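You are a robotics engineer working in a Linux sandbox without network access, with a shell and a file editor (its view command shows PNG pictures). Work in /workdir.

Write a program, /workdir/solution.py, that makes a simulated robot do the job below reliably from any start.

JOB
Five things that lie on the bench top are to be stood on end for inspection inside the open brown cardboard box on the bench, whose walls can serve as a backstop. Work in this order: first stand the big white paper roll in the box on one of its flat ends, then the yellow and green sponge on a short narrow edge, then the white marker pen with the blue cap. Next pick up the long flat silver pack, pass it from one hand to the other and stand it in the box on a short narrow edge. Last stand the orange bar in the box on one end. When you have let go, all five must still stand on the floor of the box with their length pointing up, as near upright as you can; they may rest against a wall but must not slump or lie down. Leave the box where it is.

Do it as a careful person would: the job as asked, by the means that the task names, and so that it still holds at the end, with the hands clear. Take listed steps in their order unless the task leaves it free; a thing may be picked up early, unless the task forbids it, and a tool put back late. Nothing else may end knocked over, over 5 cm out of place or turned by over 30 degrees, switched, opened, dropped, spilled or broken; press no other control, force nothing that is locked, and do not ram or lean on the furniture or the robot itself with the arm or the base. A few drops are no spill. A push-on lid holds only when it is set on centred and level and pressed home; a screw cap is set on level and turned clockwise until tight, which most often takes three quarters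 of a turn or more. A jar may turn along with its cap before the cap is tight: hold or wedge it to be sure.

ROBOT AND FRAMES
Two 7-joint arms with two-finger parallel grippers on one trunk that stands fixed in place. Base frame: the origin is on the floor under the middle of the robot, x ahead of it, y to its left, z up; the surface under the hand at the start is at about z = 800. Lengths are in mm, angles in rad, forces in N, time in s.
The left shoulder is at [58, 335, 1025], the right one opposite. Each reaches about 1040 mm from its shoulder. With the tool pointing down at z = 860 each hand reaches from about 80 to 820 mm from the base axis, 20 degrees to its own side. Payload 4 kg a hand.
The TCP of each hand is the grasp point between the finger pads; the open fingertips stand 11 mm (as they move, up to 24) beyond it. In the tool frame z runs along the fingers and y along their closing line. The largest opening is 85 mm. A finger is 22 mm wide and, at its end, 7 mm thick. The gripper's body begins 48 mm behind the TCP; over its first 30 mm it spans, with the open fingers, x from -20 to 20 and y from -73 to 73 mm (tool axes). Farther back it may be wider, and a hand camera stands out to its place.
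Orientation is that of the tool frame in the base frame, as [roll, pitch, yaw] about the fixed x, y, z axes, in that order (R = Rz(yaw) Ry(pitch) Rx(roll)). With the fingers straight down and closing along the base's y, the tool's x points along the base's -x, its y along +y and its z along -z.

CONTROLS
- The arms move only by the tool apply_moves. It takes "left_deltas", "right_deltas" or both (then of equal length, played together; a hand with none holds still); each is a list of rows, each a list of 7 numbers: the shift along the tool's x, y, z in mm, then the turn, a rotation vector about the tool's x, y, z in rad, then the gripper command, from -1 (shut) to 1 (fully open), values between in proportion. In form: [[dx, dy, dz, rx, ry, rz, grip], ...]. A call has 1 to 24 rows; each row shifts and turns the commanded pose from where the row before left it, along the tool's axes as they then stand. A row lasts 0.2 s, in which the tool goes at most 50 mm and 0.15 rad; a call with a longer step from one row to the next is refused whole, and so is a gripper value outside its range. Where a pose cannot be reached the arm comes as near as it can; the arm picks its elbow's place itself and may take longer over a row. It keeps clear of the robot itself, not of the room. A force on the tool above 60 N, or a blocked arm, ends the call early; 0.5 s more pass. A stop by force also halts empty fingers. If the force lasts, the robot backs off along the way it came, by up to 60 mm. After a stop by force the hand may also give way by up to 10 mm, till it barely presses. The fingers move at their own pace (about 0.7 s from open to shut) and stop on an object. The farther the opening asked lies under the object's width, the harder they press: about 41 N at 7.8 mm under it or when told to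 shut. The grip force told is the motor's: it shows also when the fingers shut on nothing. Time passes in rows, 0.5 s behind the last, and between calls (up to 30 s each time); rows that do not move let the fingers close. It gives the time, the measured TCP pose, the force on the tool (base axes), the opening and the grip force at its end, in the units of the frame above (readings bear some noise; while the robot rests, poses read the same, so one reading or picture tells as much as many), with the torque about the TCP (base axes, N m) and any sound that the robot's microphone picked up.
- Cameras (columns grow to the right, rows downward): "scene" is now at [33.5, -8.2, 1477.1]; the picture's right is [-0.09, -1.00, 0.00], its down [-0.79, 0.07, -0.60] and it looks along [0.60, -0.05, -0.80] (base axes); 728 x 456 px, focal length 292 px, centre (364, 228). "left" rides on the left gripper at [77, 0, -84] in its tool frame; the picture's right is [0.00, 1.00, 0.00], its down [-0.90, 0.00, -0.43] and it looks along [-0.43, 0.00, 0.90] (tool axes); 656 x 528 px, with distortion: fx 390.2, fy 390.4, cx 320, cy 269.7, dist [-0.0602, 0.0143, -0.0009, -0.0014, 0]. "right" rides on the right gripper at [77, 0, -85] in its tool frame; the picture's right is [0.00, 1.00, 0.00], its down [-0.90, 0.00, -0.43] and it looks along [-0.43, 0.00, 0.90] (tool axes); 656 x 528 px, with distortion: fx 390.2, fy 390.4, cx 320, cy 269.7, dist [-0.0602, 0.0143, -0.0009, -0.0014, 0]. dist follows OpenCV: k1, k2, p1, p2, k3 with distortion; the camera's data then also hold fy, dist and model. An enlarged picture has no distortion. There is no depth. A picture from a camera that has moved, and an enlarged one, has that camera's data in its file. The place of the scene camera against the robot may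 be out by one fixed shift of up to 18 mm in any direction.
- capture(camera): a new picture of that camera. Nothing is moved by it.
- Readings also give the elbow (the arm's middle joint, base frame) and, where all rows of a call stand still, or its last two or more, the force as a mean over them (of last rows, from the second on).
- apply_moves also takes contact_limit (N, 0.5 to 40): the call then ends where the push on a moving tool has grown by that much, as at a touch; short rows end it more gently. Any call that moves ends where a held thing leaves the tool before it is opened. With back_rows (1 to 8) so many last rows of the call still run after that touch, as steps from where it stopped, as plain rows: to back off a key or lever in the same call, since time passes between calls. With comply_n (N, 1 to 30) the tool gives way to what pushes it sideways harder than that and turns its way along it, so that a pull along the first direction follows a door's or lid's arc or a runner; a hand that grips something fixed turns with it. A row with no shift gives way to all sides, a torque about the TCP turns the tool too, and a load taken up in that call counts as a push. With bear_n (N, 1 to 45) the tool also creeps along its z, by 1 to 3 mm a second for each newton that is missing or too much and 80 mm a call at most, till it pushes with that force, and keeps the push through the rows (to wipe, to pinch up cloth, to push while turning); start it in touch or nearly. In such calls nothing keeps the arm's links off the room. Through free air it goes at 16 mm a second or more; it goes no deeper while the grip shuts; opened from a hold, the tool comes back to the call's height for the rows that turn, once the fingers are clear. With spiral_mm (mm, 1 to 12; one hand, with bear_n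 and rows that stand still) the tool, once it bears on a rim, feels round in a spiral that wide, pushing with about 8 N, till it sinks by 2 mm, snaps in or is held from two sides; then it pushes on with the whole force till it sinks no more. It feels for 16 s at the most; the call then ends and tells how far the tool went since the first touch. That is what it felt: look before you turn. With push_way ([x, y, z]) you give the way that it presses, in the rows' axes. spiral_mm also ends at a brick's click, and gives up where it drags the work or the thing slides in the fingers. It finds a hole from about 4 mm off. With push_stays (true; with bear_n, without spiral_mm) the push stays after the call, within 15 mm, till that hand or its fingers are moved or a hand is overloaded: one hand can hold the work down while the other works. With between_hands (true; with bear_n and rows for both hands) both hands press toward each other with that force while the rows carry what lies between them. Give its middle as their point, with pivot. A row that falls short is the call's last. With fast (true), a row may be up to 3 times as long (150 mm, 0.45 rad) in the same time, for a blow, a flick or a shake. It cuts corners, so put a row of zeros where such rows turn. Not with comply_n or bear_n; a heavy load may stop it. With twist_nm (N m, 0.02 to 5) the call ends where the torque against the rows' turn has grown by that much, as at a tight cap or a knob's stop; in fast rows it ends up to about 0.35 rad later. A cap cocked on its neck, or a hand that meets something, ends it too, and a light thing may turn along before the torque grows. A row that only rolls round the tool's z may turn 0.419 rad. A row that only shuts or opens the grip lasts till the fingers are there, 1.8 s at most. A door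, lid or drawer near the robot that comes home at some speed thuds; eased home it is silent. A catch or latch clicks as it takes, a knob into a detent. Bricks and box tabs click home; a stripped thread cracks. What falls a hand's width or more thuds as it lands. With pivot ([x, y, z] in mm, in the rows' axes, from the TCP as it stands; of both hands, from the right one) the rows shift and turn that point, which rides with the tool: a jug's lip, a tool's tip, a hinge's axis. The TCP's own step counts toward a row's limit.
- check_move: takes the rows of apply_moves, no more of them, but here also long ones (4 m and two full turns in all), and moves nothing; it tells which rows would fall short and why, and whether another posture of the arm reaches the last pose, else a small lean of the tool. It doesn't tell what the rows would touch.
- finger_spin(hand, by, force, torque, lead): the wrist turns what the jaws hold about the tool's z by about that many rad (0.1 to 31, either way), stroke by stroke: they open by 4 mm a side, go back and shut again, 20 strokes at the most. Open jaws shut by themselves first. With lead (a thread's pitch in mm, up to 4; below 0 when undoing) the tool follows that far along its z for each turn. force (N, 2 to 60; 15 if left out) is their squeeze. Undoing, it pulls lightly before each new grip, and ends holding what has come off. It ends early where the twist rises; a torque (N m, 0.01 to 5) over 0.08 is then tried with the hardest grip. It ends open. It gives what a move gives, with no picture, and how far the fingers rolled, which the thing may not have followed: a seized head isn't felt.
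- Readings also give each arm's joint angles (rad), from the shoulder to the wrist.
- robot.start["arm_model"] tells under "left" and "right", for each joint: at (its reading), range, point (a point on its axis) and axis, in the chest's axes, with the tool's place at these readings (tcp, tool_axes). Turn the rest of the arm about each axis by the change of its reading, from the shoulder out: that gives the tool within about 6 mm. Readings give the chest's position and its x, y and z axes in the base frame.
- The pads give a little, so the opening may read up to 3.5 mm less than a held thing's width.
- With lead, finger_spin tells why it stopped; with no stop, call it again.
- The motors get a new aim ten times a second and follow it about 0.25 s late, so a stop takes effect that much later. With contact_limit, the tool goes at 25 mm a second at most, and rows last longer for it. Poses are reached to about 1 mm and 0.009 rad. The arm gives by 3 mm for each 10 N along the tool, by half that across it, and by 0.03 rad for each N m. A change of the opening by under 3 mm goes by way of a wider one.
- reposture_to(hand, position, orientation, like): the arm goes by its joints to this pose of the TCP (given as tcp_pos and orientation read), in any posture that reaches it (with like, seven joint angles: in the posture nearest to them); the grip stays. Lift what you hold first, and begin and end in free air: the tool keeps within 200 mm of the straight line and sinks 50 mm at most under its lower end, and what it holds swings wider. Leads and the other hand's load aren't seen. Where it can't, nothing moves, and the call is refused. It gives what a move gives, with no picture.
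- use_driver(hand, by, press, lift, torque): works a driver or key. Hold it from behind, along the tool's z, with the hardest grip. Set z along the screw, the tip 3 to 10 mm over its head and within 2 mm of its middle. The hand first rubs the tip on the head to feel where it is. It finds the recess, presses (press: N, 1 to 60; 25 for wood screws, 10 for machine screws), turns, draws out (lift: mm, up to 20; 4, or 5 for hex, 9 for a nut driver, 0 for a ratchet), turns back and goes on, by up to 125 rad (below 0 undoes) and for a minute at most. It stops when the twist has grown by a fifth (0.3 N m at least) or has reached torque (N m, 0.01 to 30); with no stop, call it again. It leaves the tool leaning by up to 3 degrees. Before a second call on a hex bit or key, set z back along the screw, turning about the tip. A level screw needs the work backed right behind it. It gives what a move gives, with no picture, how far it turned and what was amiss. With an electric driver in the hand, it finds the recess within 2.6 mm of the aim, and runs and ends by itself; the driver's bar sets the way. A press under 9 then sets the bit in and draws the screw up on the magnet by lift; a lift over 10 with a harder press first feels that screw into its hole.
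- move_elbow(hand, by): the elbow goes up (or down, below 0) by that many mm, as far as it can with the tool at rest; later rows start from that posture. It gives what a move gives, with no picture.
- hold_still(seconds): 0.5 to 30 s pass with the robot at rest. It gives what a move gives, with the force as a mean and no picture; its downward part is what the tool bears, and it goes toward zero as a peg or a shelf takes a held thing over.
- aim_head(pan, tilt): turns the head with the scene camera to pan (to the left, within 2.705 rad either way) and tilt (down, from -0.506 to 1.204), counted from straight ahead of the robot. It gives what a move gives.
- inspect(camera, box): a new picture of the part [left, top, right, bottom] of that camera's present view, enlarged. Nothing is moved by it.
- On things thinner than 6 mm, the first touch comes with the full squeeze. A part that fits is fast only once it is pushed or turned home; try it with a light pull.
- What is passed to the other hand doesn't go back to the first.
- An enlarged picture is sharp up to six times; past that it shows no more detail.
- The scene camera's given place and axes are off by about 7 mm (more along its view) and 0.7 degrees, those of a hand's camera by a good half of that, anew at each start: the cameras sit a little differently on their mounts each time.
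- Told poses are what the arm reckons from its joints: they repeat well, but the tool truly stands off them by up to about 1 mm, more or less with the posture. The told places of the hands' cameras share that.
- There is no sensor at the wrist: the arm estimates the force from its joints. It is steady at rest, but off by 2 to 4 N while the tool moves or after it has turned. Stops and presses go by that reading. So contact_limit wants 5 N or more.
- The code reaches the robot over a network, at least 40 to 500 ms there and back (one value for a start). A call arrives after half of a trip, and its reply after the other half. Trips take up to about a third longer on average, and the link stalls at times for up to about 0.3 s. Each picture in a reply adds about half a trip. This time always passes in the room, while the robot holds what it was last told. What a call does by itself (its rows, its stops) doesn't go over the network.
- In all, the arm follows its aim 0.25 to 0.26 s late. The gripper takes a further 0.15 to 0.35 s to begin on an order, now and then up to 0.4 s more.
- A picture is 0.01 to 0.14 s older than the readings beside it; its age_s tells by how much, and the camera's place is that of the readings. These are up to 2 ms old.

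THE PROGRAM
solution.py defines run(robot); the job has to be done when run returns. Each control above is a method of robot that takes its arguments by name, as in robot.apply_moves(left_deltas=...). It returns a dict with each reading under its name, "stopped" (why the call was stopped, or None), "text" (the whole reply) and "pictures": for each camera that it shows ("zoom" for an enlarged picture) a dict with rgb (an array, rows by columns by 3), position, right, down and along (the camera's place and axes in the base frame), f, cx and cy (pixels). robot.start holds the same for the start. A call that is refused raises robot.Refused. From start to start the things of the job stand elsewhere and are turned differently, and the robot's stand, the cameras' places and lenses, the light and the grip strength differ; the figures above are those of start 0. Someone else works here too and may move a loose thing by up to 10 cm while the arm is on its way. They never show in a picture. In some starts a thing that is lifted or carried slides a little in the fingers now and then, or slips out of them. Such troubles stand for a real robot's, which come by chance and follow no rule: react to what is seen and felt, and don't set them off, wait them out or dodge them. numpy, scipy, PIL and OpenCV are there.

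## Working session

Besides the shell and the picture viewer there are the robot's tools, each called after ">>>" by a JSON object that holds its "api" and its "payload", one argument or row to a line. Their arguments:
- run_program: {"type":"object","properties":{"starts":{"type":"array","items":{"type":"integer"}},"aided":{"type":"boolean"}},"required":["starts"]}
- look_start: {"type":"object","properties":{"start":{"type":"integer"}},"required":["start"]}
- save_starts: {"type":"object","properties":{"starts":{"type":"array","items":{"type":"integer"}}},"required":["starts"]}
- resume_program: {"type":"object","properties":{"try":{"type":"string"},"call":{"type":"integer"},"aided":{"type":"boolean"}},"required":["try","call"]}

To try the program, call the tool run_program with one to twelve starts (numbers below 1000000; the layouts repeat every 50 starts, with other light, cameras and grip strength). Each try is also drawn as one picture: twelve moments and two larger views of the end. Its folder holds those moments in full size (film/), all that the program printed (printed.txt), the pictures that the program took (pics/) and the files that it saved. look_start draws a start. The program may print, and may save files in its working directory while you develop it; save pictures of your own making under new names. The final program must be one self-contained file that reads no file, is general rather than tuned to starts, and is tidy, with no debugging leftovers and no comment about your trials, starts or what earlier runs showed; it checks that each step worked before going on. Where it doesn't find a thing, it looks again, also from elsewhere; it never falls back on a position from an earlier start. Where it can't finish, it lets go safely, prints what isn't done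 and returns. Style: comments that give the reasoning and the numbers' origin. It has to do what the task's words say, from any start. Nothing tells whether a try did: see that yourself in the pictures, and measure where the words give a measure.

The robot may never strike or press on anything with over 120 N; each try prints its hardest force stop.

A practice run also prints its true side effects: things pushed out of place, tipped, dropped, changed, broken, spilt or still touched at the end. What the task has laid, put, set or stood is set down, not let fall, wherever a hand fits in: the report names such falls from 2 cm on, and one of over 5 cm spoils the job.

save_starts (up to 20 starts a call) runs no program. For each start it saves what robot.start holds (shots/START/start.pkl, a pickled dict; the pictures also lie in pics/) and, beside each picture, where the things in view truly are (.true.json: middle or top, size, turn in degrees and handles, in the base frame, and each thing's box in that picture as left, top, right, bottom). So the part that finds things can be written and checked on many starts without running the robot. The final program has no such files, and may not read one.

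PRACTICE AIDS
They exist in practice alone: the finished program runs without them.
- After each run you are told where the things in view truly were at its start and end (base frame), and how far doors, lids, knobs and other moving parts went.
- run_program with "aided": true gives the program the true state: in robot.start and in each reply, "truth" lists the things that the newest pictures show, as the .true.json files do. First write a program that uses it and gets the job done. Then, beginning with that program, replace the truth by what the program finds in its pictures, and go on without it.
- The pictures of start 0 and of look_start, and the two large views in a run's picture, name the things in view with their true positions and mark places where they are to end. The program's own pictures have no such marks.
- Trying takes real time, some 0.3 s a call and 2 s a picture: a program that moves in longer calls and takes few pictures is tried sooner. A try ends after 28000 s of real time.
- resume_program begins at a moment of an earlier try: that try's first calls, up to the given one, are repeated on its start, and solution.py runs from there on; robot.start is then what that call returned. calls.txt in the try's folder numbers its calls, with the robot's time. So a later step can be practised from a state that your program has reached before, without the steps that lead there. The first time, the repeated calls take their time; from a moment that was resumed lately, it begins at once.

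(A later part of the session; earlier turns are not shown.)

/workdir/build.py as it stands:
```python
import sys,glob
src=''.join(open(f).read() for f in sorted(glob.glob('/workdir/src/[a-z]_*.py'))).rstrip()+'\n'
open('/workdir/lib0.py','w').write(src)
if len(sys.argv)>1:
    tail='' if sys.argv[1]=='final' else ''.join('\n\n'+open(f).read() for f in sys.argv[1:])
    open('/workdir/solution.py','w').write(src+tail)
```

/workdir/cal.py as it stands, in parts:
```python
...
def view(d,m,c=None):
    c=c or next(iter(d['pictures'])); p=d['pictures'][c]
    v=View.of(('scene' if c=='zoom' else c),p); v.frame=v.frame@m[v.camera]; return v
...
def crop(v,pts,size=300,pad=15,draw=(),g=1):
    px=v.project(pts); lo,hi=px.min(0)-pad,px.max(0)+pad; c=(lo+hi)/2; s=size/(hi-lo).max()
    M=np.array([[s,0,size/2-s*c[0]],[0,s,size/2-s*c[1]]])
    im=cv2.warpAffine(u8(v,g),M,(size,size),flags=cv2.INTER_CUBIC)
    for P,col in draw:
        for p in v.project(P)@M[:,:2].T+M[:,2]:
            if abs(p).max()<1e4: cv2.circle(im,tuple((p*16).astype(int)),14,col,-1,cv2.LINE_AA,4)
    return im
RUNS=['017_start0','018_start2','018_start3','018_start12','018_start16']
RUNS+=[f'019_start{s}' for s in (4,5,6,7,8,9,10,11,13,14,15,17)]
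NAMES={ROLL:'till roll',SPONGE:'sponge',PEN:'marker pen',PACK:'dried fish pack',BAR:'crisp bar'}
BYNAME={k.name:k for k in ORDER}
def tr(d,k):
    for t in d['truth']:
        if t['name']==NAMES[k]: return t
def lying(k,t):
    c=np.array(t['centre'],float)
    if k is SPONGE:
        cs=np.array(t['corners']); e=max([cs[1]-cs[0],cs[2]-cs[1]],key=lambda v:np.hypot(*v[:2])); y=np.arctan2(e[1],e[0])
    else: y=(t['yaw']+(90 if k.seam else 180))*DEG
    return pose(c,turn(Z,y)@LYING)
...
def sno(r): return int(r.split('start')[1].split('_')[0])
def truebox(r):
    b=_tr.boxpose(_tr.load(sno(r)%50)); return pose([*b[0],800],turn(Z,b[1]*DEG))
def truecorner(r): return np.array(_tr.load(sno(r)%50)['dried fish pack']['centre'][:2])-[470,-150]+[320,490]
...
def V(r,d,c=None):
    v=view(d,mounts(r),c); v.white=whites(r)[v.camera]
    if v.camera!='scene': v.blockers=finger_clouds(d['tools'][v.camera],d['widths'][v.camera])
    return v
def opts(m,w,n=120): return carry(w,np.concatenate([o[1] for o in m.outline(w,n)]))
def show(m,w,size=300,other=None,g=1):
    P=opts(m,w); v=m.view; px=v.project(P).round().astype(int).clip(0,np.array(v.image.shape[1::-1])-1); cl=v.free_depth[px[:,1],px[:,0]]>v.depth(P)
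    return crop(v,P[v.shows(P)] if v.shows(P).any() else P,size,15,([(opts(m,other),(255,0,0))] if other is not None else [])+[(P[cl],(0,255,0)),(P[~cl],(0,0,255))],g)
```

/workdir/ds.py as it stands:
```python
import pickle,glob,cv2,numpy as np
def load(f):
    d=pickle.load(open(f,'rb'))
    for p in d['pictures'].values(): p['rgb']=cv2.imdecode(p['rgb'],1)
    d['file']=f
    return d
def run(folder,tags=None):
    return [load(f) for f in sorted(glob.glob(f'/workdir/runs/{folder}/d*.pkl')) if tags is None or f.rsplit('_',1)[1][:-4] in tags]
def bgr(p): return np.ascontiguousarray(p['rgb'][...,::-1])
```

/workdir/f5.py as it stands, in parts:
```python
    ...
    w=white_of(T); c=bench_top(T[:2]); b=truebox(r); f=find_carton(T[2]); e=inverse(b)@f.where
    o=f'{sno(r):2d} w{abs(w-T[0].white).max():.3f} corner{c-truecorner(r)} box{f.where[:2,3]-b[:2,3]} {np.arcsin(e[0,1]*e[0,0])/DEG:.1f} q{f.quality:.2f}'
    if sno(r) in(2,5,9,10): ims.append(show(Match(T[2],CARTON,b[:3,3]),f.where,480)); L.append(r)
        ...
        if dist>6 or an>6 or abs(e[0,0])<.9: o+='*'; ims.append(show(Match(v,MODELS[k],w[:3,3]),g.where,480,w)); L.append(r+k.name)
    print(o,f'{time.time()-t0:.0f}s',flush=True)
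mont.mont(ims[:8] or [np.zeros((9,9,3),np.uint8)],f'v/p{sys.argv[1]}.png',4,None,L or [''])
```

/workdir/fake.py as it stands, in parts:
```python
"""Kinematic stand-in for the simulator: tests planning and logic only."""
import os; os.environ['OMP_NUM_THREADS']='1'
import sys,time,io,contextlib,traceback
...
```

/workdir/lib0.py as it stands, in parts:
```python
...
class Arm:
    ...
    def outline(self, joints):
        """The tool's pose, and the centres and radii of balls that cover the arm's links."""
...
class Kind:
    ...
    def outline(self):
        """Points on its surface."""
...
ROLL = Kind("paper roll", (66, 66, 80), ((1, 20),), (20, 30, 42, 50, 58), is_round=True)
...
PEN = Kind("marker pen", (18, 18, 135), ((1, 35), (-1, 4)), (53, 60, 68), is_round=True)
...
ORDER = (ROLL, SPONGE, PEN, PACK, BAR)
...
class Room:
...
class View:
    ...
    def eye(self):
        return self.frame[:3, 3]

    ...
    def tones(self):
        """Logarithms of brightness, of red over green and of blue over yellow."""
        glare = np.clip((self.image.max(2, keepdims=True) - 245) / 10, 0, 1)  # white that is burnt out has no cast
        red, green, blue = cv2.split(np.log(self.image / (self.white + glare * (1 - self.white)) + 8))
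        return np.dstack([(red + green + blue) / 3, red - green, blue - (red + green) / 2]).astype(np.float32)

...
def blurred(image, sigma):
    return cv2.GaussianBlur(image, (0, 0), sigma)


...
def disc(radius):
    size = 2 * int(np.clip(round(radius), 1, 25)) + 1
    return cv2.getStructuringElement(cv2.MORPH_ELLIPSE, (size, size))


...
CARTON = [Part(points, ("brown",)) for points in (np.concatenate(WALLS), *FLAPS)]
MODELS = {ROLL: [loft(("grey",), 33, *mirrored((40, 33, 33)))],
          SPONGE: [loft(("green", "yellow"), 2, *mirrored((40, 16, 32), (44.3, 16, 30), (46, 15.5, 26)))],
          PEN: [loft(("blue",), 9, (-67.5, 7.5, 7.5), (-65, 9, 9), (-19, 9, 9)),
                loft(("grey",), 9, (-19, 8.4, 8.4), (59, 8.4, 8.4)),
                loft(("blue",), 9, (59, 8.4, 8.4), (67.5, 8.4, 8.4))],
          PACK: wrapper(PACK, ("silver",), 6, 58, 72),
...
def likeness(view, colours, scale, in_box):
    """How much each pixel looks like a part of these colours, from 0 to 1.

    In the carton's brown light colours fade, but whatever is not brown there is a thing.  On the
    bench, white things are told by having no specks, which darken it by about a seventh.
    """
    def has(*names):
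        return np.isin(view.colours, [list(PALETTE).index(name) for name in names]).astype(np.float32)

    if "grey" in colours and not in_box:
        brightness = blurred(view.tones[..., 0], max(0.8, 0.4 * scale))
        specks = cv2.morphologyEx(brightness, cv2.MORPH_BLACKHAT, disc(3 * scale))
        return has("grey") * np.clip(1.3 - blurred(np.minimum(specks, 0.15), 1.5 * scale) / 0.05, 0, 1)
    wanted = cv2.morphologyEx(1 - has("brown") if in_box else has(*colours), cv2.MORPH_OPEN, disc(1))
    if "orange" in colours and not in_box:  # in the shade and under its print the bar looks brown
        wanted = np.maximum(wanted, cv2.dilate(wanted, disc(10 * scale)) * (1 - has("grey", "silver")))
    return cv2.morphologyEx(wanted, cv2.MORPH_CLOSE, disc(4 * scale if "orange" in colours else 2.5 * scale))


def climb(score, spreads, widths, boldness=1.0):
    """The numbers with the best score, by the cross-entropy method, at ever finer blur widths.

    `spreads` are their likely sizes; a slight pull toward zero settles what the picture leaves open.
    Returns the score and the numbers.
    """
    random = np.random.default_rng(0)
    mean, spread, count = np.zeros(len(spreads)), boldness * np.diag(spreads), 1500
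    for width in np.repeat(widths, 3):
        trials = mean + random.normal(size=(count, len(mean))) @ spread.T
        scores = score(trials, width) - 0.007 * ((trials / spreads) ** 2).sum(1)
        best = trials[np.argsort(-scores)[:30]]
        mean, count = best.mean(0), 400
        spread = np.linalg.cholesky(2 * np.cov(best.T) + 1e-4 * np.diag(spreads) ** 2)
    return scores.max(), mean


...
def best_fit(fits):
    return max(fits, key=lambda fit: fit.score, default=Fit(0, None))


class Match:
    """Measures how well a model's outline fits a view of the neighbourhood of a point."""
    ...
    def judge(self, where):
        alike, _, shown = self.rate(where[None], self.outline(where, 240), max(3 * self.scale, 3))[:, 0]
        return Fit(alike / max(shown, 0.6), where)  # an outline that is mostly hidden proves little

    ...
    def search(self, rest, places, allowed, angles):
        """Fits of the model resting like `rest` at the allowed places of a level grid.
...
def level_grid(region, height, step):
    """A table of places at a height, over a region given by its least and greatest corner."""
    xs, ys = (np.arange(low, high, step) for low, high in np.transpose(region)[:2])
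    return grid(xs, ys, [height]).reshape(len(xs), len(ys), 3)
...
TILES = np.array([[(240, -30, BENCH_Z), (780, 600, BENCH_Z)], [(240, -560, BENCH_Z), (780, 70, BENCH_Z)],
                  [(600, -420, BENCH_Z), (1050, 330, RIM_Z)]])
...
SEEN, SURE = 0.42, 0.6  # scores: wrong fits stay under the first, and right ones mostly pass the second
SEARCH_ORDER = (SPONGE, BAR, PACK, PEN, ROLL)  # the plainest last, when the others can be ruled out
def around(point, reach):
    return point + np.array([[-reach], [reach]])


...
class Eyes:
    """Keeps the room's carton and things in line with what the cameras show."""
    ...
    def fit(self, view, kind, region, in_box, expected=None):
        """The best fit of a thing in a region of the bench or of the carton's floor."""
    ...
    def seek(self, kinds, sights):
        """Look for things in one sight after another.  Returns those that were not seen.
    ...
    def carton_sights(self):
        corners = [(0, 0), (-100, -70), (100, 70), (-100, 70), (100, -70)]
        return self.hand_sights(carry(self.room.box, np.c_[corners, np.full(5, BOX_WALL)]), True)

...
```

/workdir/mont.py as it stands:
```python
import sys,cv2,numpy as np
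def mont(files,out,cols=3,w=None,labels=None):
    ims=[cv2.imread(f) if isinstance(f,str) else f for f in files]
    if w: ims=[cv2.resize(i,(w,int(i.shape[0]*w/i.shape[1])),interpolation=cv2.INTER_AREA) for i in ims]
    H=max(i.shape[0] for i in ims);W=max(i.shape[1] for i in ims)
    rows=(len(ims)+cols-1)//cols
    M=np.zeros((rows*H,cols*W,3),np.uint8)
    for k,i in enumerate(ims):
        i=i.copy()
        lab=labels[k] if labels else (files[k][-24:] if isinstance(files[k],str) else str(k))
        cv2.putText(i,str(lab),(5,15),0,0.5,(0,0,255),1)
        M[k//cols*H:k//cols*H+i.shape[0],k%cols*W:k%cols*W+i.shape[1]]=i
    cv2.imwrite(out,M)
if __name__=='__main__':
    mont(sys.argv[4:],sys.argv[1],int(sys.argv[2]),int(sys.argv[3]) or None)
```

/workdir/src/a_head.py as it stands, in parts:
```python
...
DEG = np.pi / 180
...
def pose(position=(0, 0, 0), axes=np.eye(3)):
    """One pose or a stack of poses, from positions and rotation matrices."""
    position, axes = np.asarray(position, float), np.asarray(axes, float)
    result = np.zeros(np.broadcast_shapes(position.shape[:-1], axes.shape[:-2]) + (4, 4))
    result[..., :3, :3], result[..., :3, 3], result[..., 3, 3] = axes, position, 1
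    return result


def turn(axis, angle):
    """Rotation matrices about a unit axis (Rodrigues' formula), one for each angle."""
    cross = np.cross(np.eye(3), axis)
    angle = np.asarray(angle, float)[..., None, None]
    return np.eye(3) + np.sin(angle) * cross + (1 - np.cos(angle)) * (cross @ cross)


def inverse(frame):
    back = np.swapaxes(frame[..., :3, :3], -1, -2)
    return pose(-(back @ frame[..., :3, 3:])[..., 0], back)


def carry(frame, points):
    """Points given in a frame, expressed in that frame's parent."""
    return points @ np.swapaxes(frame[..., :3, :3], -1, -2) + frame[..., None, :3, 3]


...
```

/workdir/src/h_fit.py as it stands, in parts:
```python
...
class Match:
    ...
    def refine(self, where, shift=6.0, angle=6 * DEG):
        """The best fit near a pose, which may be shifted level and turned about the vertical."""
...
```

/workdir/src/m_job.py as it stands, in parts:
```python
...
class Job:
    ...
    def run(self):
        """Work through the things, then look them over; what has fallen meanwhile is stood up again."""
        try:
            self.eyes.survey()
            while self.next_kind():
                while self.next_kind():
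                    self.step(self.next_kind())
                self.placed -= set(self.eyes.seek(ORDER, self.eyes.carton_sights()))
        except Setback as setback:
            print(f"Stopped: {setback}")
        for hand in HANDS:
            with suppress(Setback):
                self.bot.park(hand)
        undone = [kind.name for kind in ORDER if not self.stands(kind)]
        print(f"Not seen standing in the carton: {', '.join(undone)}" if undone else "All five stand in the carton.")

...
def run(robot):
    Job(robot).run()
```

```bash
cd /workdir && python3 - <<'EOF'
def sub(f,a,b):
    s=open(f).read(); assert s.count(a)==1,(f,a,s.count(a)); open(f,'w').write(s.replace(a,b))
sub('src/m_job.py','''                self.placed -= set(self.eyes.seek(ORDER, self.eyes.carton_sights()))''','''                if self.placed:
                    self.placed -= set(self.eyes.seek(self.placed, self.eyes.carton_sights()))''')
EOF
python3 build.py
cat > g1.py <<'EOF'
# offline test of Eyes.fit: survey / follow / stands
import os; os.environ['OMP_NUM_THREADS']='1'
from cal import *
import mont,lib0
cv2.setNumThreads(1)
rng=np.random.default_rng(0)
def eyes(r):
    e=Eyes.__new__(Eyes); e.room=Room({}, {}, truecorner(r), truebox(r)); return e
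def errs(k,f,w):
    if f is None: return 999,99
    e=inverse(w)@f; return np.linalg.norm(e[:3,3]),np.arccos(min(1,e[2,2] if k is PEN else abs(e[2,2])))/DEG
mode=sys.argv[1]; part=int(sys.argv[2]); ims=[];L=[]
for r in RUNS[part::2]:
    e=eyes(r); o=f'{sno(r):2d}'; t0=time.time()
    if mode=='survey':
        T=[V(r,d) for d in ds.run(r,('tile',))]; d0=ds.run(r,('survey',))[0]; b=truebox(r)
        m=Match(T[2],CARTON,TILES[2].mean(0)); f=best_fit(m.search(np.eye(4),level_grid(around(TILES[2].mean(0),450),800,15),True,np.arange(0,180,6)*DEG)); E=inverse(b)@f.where
        o+=f' box{f.where[:2,3]-b[:2,3]} {np.arcsin(E[0,1]*E[0,0])/DEG:.1f} {f.score:.2f}'
        for k in SEARCH_ORDER:
            w=lying(k,tr(d0,k) or _tr.load(sno(r))[NAMES[k]]); F=[(e.fit(v,k,reg,False),v) for v,reg in zip(T,TILES)]
            f,v=max(F,key=lambda a:a[0].score); d,a=errs(k,f.where,w); e.room.things[k]=w
            # what would be found were it absent
            e.room.things['x']=None; del e.room.things['x']; alias=replace(k,name='ghost'); e.room.things[alias]=w
            wrong=max(e.fit(v2,k,reg,False).score for v2,reg in zip(T,TILES)); del e.room.things[alias]
            o+=f' | {d:.0f} {a:.0f} {f.score:.2f}/{wrong:.2f}'
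            if d>6 or a>6: o+='*'
    if mode=='follow':
        for d in ds.run(r,('follow',)):
            k=BYNAME[d['kind']]; t=tr(d,k)
            if not t or t['centre'][2]>835: continue
            w=lying(k,t); v=V(r,d); e.room.things={BYNAME[n]:x for n,x in d['things'].items()}
            g=d['guess']; g=pose(g[:3,3]+rng.normal(size=3)*[3,3,0],turn(Z,rng.normal()*2*DEG)@g[:3,:3])
            f=e.fit(v,k,around(g[:3,3],110),False,g); dd,a=errs(k,f.where,w); o+=f' |{k.name.split()[-1][:2]} {dd:.0f} {a:.0f} {f.score:.2f}'
            if dd>4 or a>3 or f.score<SEEN:
                o+='*'
                if f.where is not None: ims.append(show(Match(v,MODELS[k],w[:3,3]),f.where,260,w)); L.append(f'{sno(r)} {dd:.0f} {f.score:.2f}')
    if mode=='stands':
        for d in ds.run(r,('stands',)):
            k=BYNAME[d['kind']]; t=tr(d,k); v=V(r,d); e.room.things={BYNAME[n]:x for n,x in d['things'].items()}; g=e.room.things[k]
            f=e.fit(v,k,around(e.room.box[:3,3],230),True,g); up=f.where is not None and abs(f.where[2,2])>.9
            dd=np.linalg.norm(f.where[:3,3]-t['centre']) if t and f.where is not None else -1
            o+=f' |{k.name.split()[-1][:2]} {"up" if up else "LIES"} {dd:.0f} {f.score:.2f}'
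            if not up or f.score<.55 or dd>8:
                o+='*'; x=g if f.where is None else f.where; ims.append(show(Match(v,MODELS[k],x[:3,3],True),x,260,g,2)); L.append(f'{sno(r)} {dd:.0f} {f.score:.2f}')
    print(o,f'{time.time()-t0:.0f}s',flush=True)
if ims: mont.mont(ims[:12],f'v/p{part}.png',6,None,L[:12])
EOF
(python3 g1.py survey 0 > o0.txt 2>&1 & python3 g1.py survey 1 > o1.txt 2>&1; wait; cat o0.txt o1.txt)
```

```text
 0 box[-0.3 -1.4] -0.4 0.90 | 1 0 0.94/0.33 | 3 0 0.87/0.00 | 2 0 0.81/0.44 | 1 1 0.70/0.00 | 1 1 0.51/0.30 21s
 3 box[ 0.3 -0.4] 0.2 0.91 | 1 0 0.91/0.36 | 2 0 0.85/0.00 | 1 0 0.83/0.42 | 1 1 0.76/0.10 | 1 0 0.70/0.25 18s
16 box[ 0.7 -1.1] -0.2 0.87 | 2 1 0.94/0.30 | 1 0 0.87/0.00 | 1 0 0.75/0.44 | 1 1 0.75/0.00 | 2 0 0.69/0.30 21s
 5 box[0.3 0.5] 0.3 0.87 | 1 1 0.95/0.59 | 1 0 0.86/0.00 | 1 0 0.85/0.50 | 2 0 0.75/0.00 | 1 0 0.75/0.28 19s
 7 box[ 1.6 -2. ] -0.2 0.88 | 1 0 0.94/0.52 | 3 0 0.80/0.00 | 2 0 0.80/0.44 | 1 0 0.78/0.00 | 2 1 0.68/0.33 23s
 9 box[-1.  -2.3] 0.3 0.89 | 1 0 0.93/0.34 | 2 0 0.87/0.00 | 2 0 0.88/0.42 | 2 0 0.79/0.00 | 4 2 0.61/0.31 17s
11 box[1.7 0.2] -0.2 0.89 | 1 0 0.93/0.32 | 1 0 0.87/0.00 | 1 0 0.76/0.43 | 2 0 0.80/0.00 | 1 0 0.66/0.35 21s
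14 box[-0.8 -1.6] 0.3 0.93 | 2 0 0.93/0.35 | 3 0 0.86/0.00 | 1 0 0.79/0.50 | 1 1 0.78/0.00 | 2 1 0.79/0.30 19s
17 box[0.2 0.7] -0.1 0.90 | 1 1 0.94/0.52 | 1 0 0.87/0.00 | 0 0 0.71/0.45 | 1 0 0.81/0.00 | 1 1 0.80/0.28 22s
 2 box[ 1.2 -0.3] -0.1 0.89 | 1 0 0.96/0.35 | 0 0 0.88/0.00 | 0 0 0.81/0.43 | 2 1 0.70/0.10 | 2 0 0.56/0.45 21s
12 box[-0.1  0.3] 0.0 0.93 | 2 0 0.94/0.35 | 1 0 0.87/0.00 | 1 0 0.72/0.49 | 1 0 0.76/0.13 | 0 0 0.66/0.26 17s
 4 box[0.7 0. ] -0.3 0.89 | 1 0 0.95/0.35 | 2 0 0.85/0.00 | 1 0 0.86/0.43 | 1 0 0.76/0.00 | 1 1 0.60/0.28 16s
 6 box[-0.5  0.2] -0.0 0.91 | 1 0 0.95/0.35 | 2 0 0.86/0.00 | 1 0 0.83/0.44 | 1 0 0.74/0.00 | 1 0 0.71/0.29 18s
 8 box[ 2.5 -1.6] 0.0 0.90 | 1 0 0.91/0.39 | 3 0 0.85/0.00 | 1 0 0.85/0.41 | 1 1 0.78/0.00 | 3 2 0.83/0.30 22s
10 box[ 0.7 -2.7] 0.5 0.92 | 1 0 0.94/0.43 | 4 0 0.85/0.00 | 3 0 0.84/0.45 | 1 0 0.79/0.11 | 4 3 0.70/0.21 19s
13 box[-2.9  0.5] 0.2 0.92 | 1 1 0.94/0.49 | 2 0 0.88/0.00 | 2 0 0.76/0.43 | 0 1 0.76/0.10 | 2 1 0.68/0.27 23s
15 box[-1.1 -2.3] 0.3 0.86 | 2 0 0.96/0.50 | 2 0 0.87/0.00 | 1 0 0.85/0.51 | 1 0 0.78/0.12 | 2 2 0.63/0.31 23s
```

```bash
cd /workdir && (python3 g1.py stands 0 > o0.txt 2>&1 & python3 g1.py stands 1 > o1.txt 2>&1; wait; cat o0.txt o1.txt); python3 -c "
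import cv2,numpy as np
a=[cv2.imread(f'v/p{i}.png') for i in (0,1)]; w=max(x.shape[1] for x in a)
cv2.imwrite('v/a.png',np.vstack([np.pad(x,((0,0),(0,w-x.shape[1]),(0,0))) for x in a]))"
```

```text
 0 |ro up 1 0.87 |sp up 1 0.86 |pe up 1 0.76 5s
 3 |ro up 1 0.82 |sp up 4 0.89 |pe up 1 0.75 |pa up 1 0.70 |ba up 15 0.77* 6s
16 |ro up 1 0.90 |sp up 4 0.71 |pe up 2 0.75 |pa up 5 0.70 5s
 5 |ro up 3 0.90 |sp up 4 0.88 |pe up 2 0.72 |pa up 6 0.73 |ba up 2 0.72 5s
 7 |ro up 2 0.78 |sp up 4 0.91 |pe up 4 0.76 |pa up 3 0.80 |ba up 1 0.74 5s
 9 |ro up 1 0.87 |sp up 2 0.77 3s
11 |ro up 2 0.82 |sp up 4 0.69 |pe up 2 0.74 |pa up 4 0.72 |ba up 3 0.82 6s
14 |ro up 1 0.78 |sp up 3 0.90 |pe up 2 0.81 |pa up 4 0.65 |ba LIES 2 0.73* 6s
17 |ro up 1 0.83 |sp up 3 0.77 |pe up 2 0.78 |pa up 1 0.69 |ba up 3 0.74 6s
 2 |ro up 4 0.73 |sp up 4 0.84 |pe up 4 0.82 |pa up 7 0.63 |ba up 5 0.78 6s
12 |ro up 2 0.86 |sp up 3 0.90 |pe up 2 0.78 |pa up 3 0.70 |ba up 16 0.81* 7s
 4 |ro up 2 0.80 |sp up 4 0.82 |pe up 3 0.75 |pa up 2 0.79 |ba up 2 0.89 5s
 6 |ro up 1 0.82 |sp up 3 0.87 |pe up 3 0.76 |pa up 2 0.75 |ba up 3 0.79 5s
 8 |ro up 3 0.74 |sp up 5 0.88 |pe up 3 0.73 |pa up 5 0.60 |ba up 2 0.76 5s
10 |ro up 2 0.84 |sp up 3 0.85 |pe up 2 0.75 |pa up 1 0.83 |ba LIES 3 0.78* 7s
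13 |ro up 2 0.86 |sp up 3 0.91 |pe up 2 0.76 |pa up 2 0.77 |ba up 2 0.80 7s
15 |ro up 1 0.85 |sp up 3 0.87 |pe up 3 0.71 |pa up 3 0.63 |ba LIES 1 0.82* 7s
```

View /workdir/v/a.png

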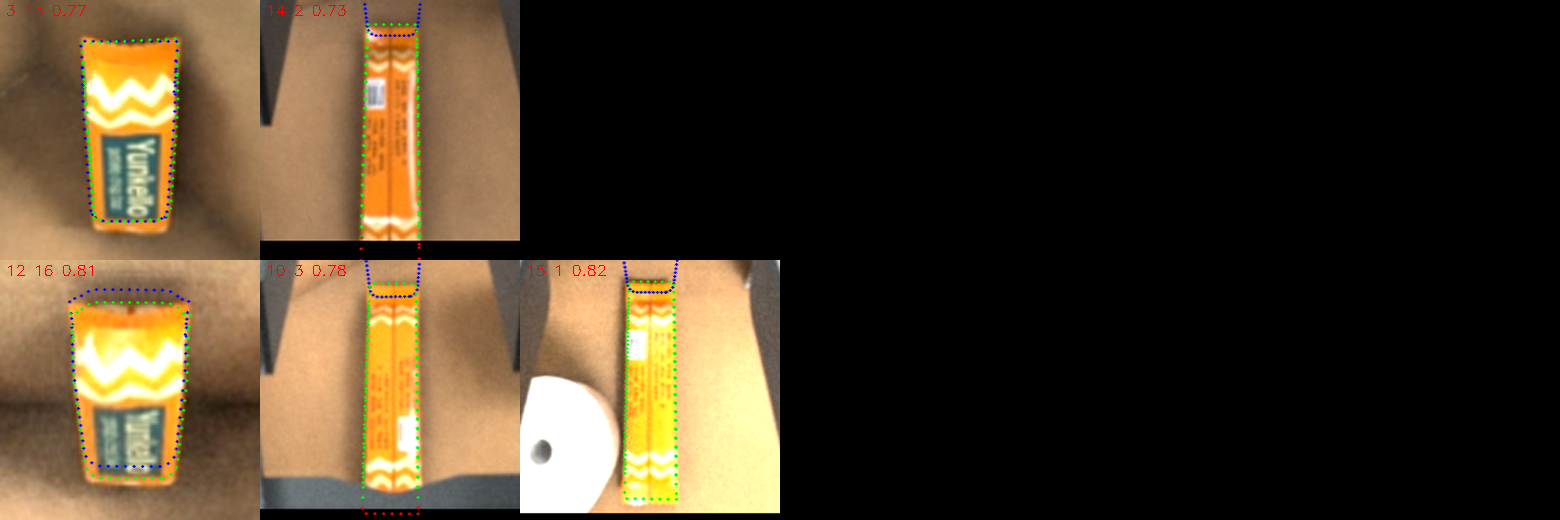

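```bash
cd /workdir && rm -f v/p0.png v/p1.png; (python3 g1.py follow 0 > o0.txt 2>&1 & python3 g1.py follow 1 > o1.txt 2>&1; wait; cat o0.txt o1.txt); cat > two.py <<'EOF'
import cv2,numpy as np,os
a=[cv2.imread(f'v/p{i}.png') for i in (0,1) if os.path.exists(f'v/p{i}.png')]; w=max(x.shape[1] for x in a)
cv2.imwrite('v/a.png',np.vstack([np.pad(x,((0,0),(0,w-x.shape[1]),(0,0))) for x in a]))
EOF
python3 two.py
```

```text
 0 |ro 3 0 0.63 |ro 4 1 0.63 |sp 0 0 0.93 |sp 1 0 0.93 |pe 1 0 0.78 |pe 1 0 0.78 |pa 1 0 0.82 |pa 1 0 0.86 11s
 3 |ro 1 1 0.70 |ro 2 0 0.65 |sp 1 0 0.95 |sp 1 0 0.95 |pe 2 0 0.81 |pe 2 0 0.80 |pa 2 0 0.87 |pa 3 0 0.90 |ba 2 0 0.90 |ba 1 0 0.92 11s
16 |ro 0 0 0.47 |ro 1 2 0.71 |sp 1 0 0.95 |sp 1 0 0.95 |sp 2 0 0.95 |sp 2 1 0.92 |pe 3 0 0.80 |pe 3 0 0.80 |pa 2 0 0.85 |pa 2 0 0.82 |ba 1 0 0.90 |ba 1 0 0.91 |ba 2 0 0.88 |ba 1 0 0.91 17s
 5 |ro 3 1 0.76 |ro 2 1 0.77 |sp 2 1 0.95 |sp 2 0 0.95 |pe 2 0 0.77 |pe 1 0 0.78 |pa 1 0 0.84 |pa 1 0 0.81 |ba 1 0 0.90 |ba 1 0 0.93 14s
 7 |ro 4 1 0.52 |ro 4 0 0.61 |sp 2 0 0.95 |sp 2 0 0.94 |pe 1 0 0.79 |pe 1 0 0.74 |pe 2 0 0.80 |pe 2 0 0.78 |pa 1 0 0.72 |pa 7 0 0.81* |ba 2 0 0.89 |ba 2 0 0.91 14s
 9 |ro 1 2 0.71 |ro 3 1 0.69 |sp 1 1 0.94 |sp 1 0 0.94 |pe 1 0 0.77 |pe 9 1 0.83* 8s
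11 |ro 1 0 0.49 |ro 2 0 0.69 |sp 1 0 0.94 |sp 2 0 0.92 |pe 1 0 0.80 |pe 2 0 0.80 |pe 2 0 0.77 |pe 3 1 0.74 |pe 2 0 0.77 |pe 2 0 0.75 |pa 2 0 0.91 |pa 3 0 0.89 |ba 0 0 0.90 |ba 1 0 0.92 18s
14 |ro 1 0 0.63 |ro 2 0 0.65 |sp 1 0 0.94 |sp 1 0 0.95 |pe 2 1 0.79 |pe 2 0 0.75 |pa 2 0 0.84 |pa 2 0 0.78 |ba 1 0 0.88 |ba 1 0 0.92 15s
17 |ro 1 2 0.68 |ro 2 0 0.66 |sp 0 0 0.95 |sp 1 0 0.96 |pe 1 0 0.78 |pe 2 0 0.79 |pa 3 0 0.80 |pa 1 0 0.69 |ba 1 0 0.90 |ba 1 0 0.93 13s
 2 |ro 2 3 0.42* |ro 2 1 0.51 |sp 1 0 0.94 |sp 1 0 0.95 |pe 2 0 0.76 |pe 2 1 0.74 |pa 2 0 0.87 |pa 2 0 0.82 |ba 1 0 0.89 |ba 2 0 0.92 11s
12 |ro 2 1 0.67 |ro 1 0 0.64 |sp 1 0 0.95 |sp 2 0 0.95 |pe 1 1 0.76 |pe 1 1 0.66 |pa 2 0 0.87 |pa 7 0 0.84* |ba 2 0 0.90 |ba 1 0 0.92 11s
 4 |ro 2 4 0.47* |ro 2 3 0.56 |sp 2 1 0.91 |sp 2 1 0.93 |pe 1 0 0.71 |pe 1 0 0.78 |pe 0 0 0.69 |pe 1 0 0.76 |pe 0 0 0.62 |pe 0 0 0.74 |pa 1 0 0.89 |pa 1 0 0.88 |ba 1 0 0.87 |ba 2 0 0.88 17s
 6 |ro 1 2 0.60 |ro 1 0 0.70 |sp 1 0 0.95 |sp 0 0 0.94 |pe 2 0 0.78 |pe 2 0 0.77 |pa 3 0 0.90 |pa 2 0 0.86 |ba 1 0 0.88 |ba 1 0 0.92 15s
 8 |ro 2 1 0.64 |ro 1 0 0.64 |sp 2 0 0.94 |sp 2 0 0.95 |pe 3 1 0.73 |pe 3 0 0.70 |pa 3 0 0.89 |pa 3 0 0.90 |ba 2 0 0.87 |ba 1 0 0.91 12s
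10 |ro 1 1 0.56 |ro 2 1 0.67 |sp 1 0 0.95 |sp 1 0 0.95 |pe 1 0 0.77 |pe 2 0 0.75 |pa 1 0 0.80 |pa 1 0 0.83 |ba 3 0 0.90 |ba 3 0 0.92 14s
13 |ro 4 1 0.64 |ro 3 1 0.60 |sp 2 1 0.95 |sp 2 1 0.95 |pe 0 1 0.74 |pe 0 0 0.69 |pa 2 0 0.86 |pa 7 0 0.84* |ba 2 0 0.91 |ba 1 0 0.92 13s
15 |ro 0 2 0.53 |ro 3 1 0.59 |sp 0 0 0.95 |sp 1 0 0.94 |pe 2 0 0.75 |pe 2 0 0.73 |pa 1 0 0.90 |pa 2 0 0.91 |ba 1 0 0.90 |ba 0 0 0.93 15s
```

View /workdir/v/a.png

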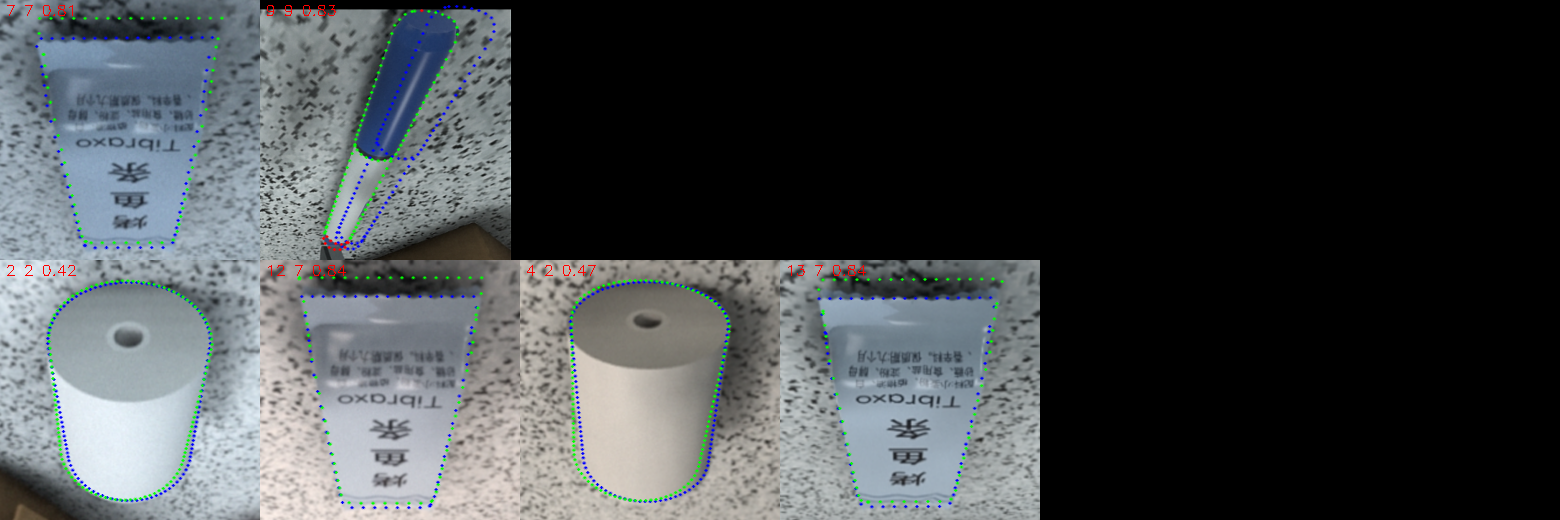

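```bash
cd /workdir && cat > g2.py <<'EOF'
from cal import *
import mont
ims=[];L=[]
for r,tag in (('018_start2','follow'),('019_start4','follow'),('018_start16','follow'),('017_start0','tile')):
    D=ds.run(r,(tag,)); w=lying(ROLL,tr(ds.run(r,('survey',))[0],ROLL)); d=D[0] if tag=='follow' or w[1,3]>20 else D[1]; v=V(r,d)
    m=Match(v,MODELS[ROLL],w[:3,3]); P=carry(w,ROLL.outline()*1.7)
    ims.append(crop(v,P,380)); L.append(f'{sno(r)} {m.judge(w).score:.2f} scale {m.scale:.1f}')
    ims.append(crop(replace(v,image=np.dstack([255*m.layers[('grey',)][...,3]]*3)),P,380,draw=[(opts(m,w),(0,0,255))])); L.append('')
mont.mont(ims,'v/a.png',4,None,L)
EOF
python3 g2.py
```

```text
(no output)
```

View /workdir/v/a.png

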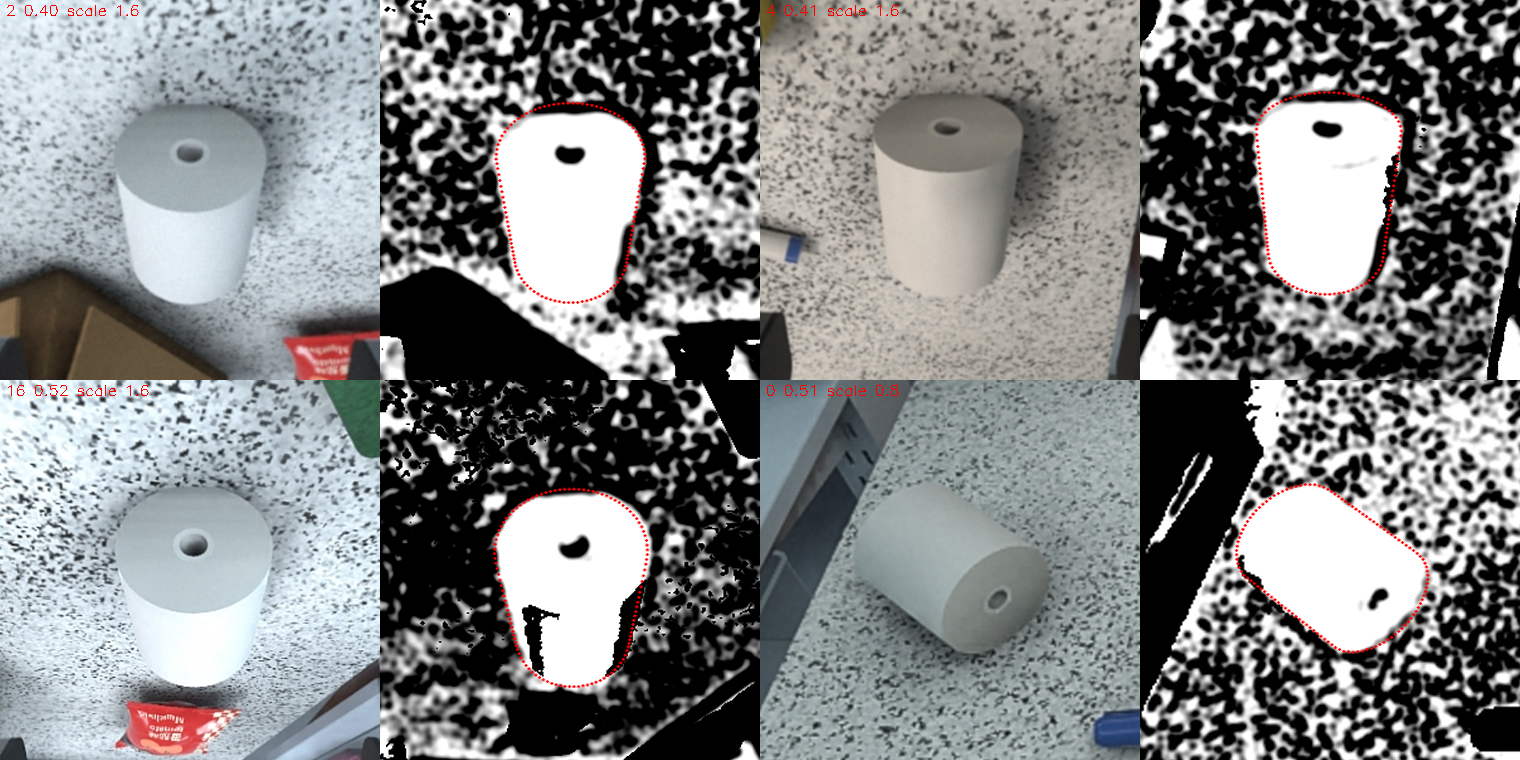

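```bash
cd /workdir && python3 - <<'EOF'
s=open('src/h_fit.py').read()
a=s.index('    if "grey" in colours and not in_box:'); b=s.index('def climb(')
s=s[:a]+'''    brightness = blurred(view.tones[..., 0], max(0.8, 0.4 * scale))
    if in_box:
        wanted = 1 - has("brown")
    elif "grey" in colours:
        specks = blurred(np.minimum(cv2.morphologyEx(brightness, cv2.MORPH_BLACKHAT, disc(3 * scale)), 0.15), scale)
        smooth = has("grey", "silver") * np.clip(SA - specks / SB, 0, 1)
        return cv2.morphologyEx(smooth, cv2.MORPH_OPEN, disc(SC * scale))
    elif "silver" in colours:  # the deep shadow under the pack's ends is as bluish as the pack
        wanted = has("silver") * (brightness > np.median(brightness[view.colours == 0]) - 0.55)
    else:
        wanted = has(*colours)
    wanted = cv2.morphologyEx(wanted, cv2.MORPH_OPEN, disc(1))
    if "orange" in colours and not in_box:  # in the shade and under its print the bar looks brown
        wanted = np.maximum(wanted, cv2.dilate(wanted, disc(10 * scale)) * (1 - has("grey", "silver")))
    return cv2.morphologyEx(wanted, cv2.MORPH_CLOSE, disc((4 if "orange" in colours else 2.5) * scale))  # over the print


SA,SB,SC=1.3,.05,3
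'''+s[b:]
open('src/h_fit.py','w').write(s)
EOF
python3 build.py; cat > g3.py <<'EOF'
import os; os.environ['OMP_NUM_THREADS']='1'
from cal import *
import lib0
data=[]
for r in RUNS:
    for d in ds.run(r,('follow',))[:2]: data.append(('hover',V(r,d),ROLL,lying(ROLL,tr(d,ROLL))))
    d0=ds.run(r,('survey',))[0]; T=ds.run(r,('tile',))
    for k in (ROLL,PEN):
        w=lying(k,tr(d0,k)); data.append(('tile'+k.name[-3:],V(r,T[0 if w[1,3]>20 else 1]),k,w))
for st in sys.argv[1:]:
    lib0.SA,lib0.SB,lib0.SC=eval(st); R={}
    for t,v,k,w in data:
        R.setdefault(t,[]).append(Match(v,MODELS[k],w[:3,3]).judge(w).score)
        for n in ('tones','colours'): v.__dict__.pop(n,None)
    print(st,' '.join(f'{t} {np.mean(a):.2f} min {min(a):.2f}' for t,a in R.items()),flush=True)
EOF
(python3 g3.py 1.3,.05,3 1.3,.035,3 1.5,.02,3 2,.02,3 2,.015,2> o0.txt & python3 g3.py 1.3,.05,5 1.5,.03,4 2,.02,5 2,.03,4 2,.025,3 > o1.txt; wait; cat o0.txt o1.txt)
```

```text
1.3,.05,3 hover 0.56 min 0.21 tileoll 0.71 min 0.60 tilepen 0.76 min 0.66
1.3,.035,3 hover 0.59 min 0.22 tileoll 0.74 min 0.62 tilepen 0.76 min 0.68
1.5,.02,3 hover 0.58 min 0.22 tileoll 0.74 min 0.63 tilepen 0.75 min 0.68
2,.02,3 hover 0.61 min 0.21 tileoll 0.75 min 0.62 tilepen 0.76 min 0.68
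2,.015,2 hover 0.59 min 0.20 tileoll 0.74 min 0.63 tilepen 0.76 min 0.69
1.3,.05,5 hover 0.59 min 0.22 tileoll 0.74 min 0.62 tilepen 0.74 min 0.68
1.5,.03,4 hover 0.61 min 0.22 tileoll 0.75 min 0.62 tilepen 0.75 min 0.69
2,.02,5 hover 0.62 min 0.22 tileoll 0.76 min 0.63 tilepen 0.74 min 0.67
2,.03,4 hover 0.58 min 0.22 tileoll 0.73 min 0.61 tilepen 0.76 min 0.67
2,.025,3 hover 0.59 min 0.21 tileoll 0.73 min 0.61 tilepen 0.77 min 0.66
```

```bash
cd /workdir && sed -i 's/^SA,SB,SC=.*/SA,SB,SC=2,.02,4/' src/h_fit.py && python3 build.py && cat > g2.py <<'EOF'
from cal import *
import mont
R=[]
for r in RUNS:
    for d in ds.run(r,('follow',))[:2]:
        w=lying(ROLL,tr(d,ROLL)); v=V(r,d); m=Match(v,MODELS[ROLL],w[:3,3]); P=carry(w,ROLL.outline()*1.5); f=m.refine(w)
        R.append((f.score,crop(v,P,380),crop(replace(v,image=np.dstack([255*m.layers[('grey',)][...,3]]*3)),P,380,draw=[(opts(m,f.where),(0,0,255))]),f'{sno(r)} {m.judge(w).score:.2f} {f.score:.2f}'))
R.sort(key=lambda e:e[0]); print([round(float(e[0]),2) for e in R])
mont.mont([i for e in R[:4] for i in e[1:3]],'v/a.png',4,None,[l for e in R[:4] for l in (e[3],'')])
EOF
python3 g2.py
```

```text
[0.35, 0.38, 0.42, 0.45, 0.45, 0.48, 0.49, 0.53, 0.56, 0.57, 0.59, 0.59, 0.63, 0.64, 0.64, 0.65, 0.65, 0.66, 0.67, 0.67, 0.67, 0.71, 0.72, 0.72, 0.74, 0.74, 0.77, 0.77, 0.78, 0.82, 0.82, 0.84, 0.85, 0.86]
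```

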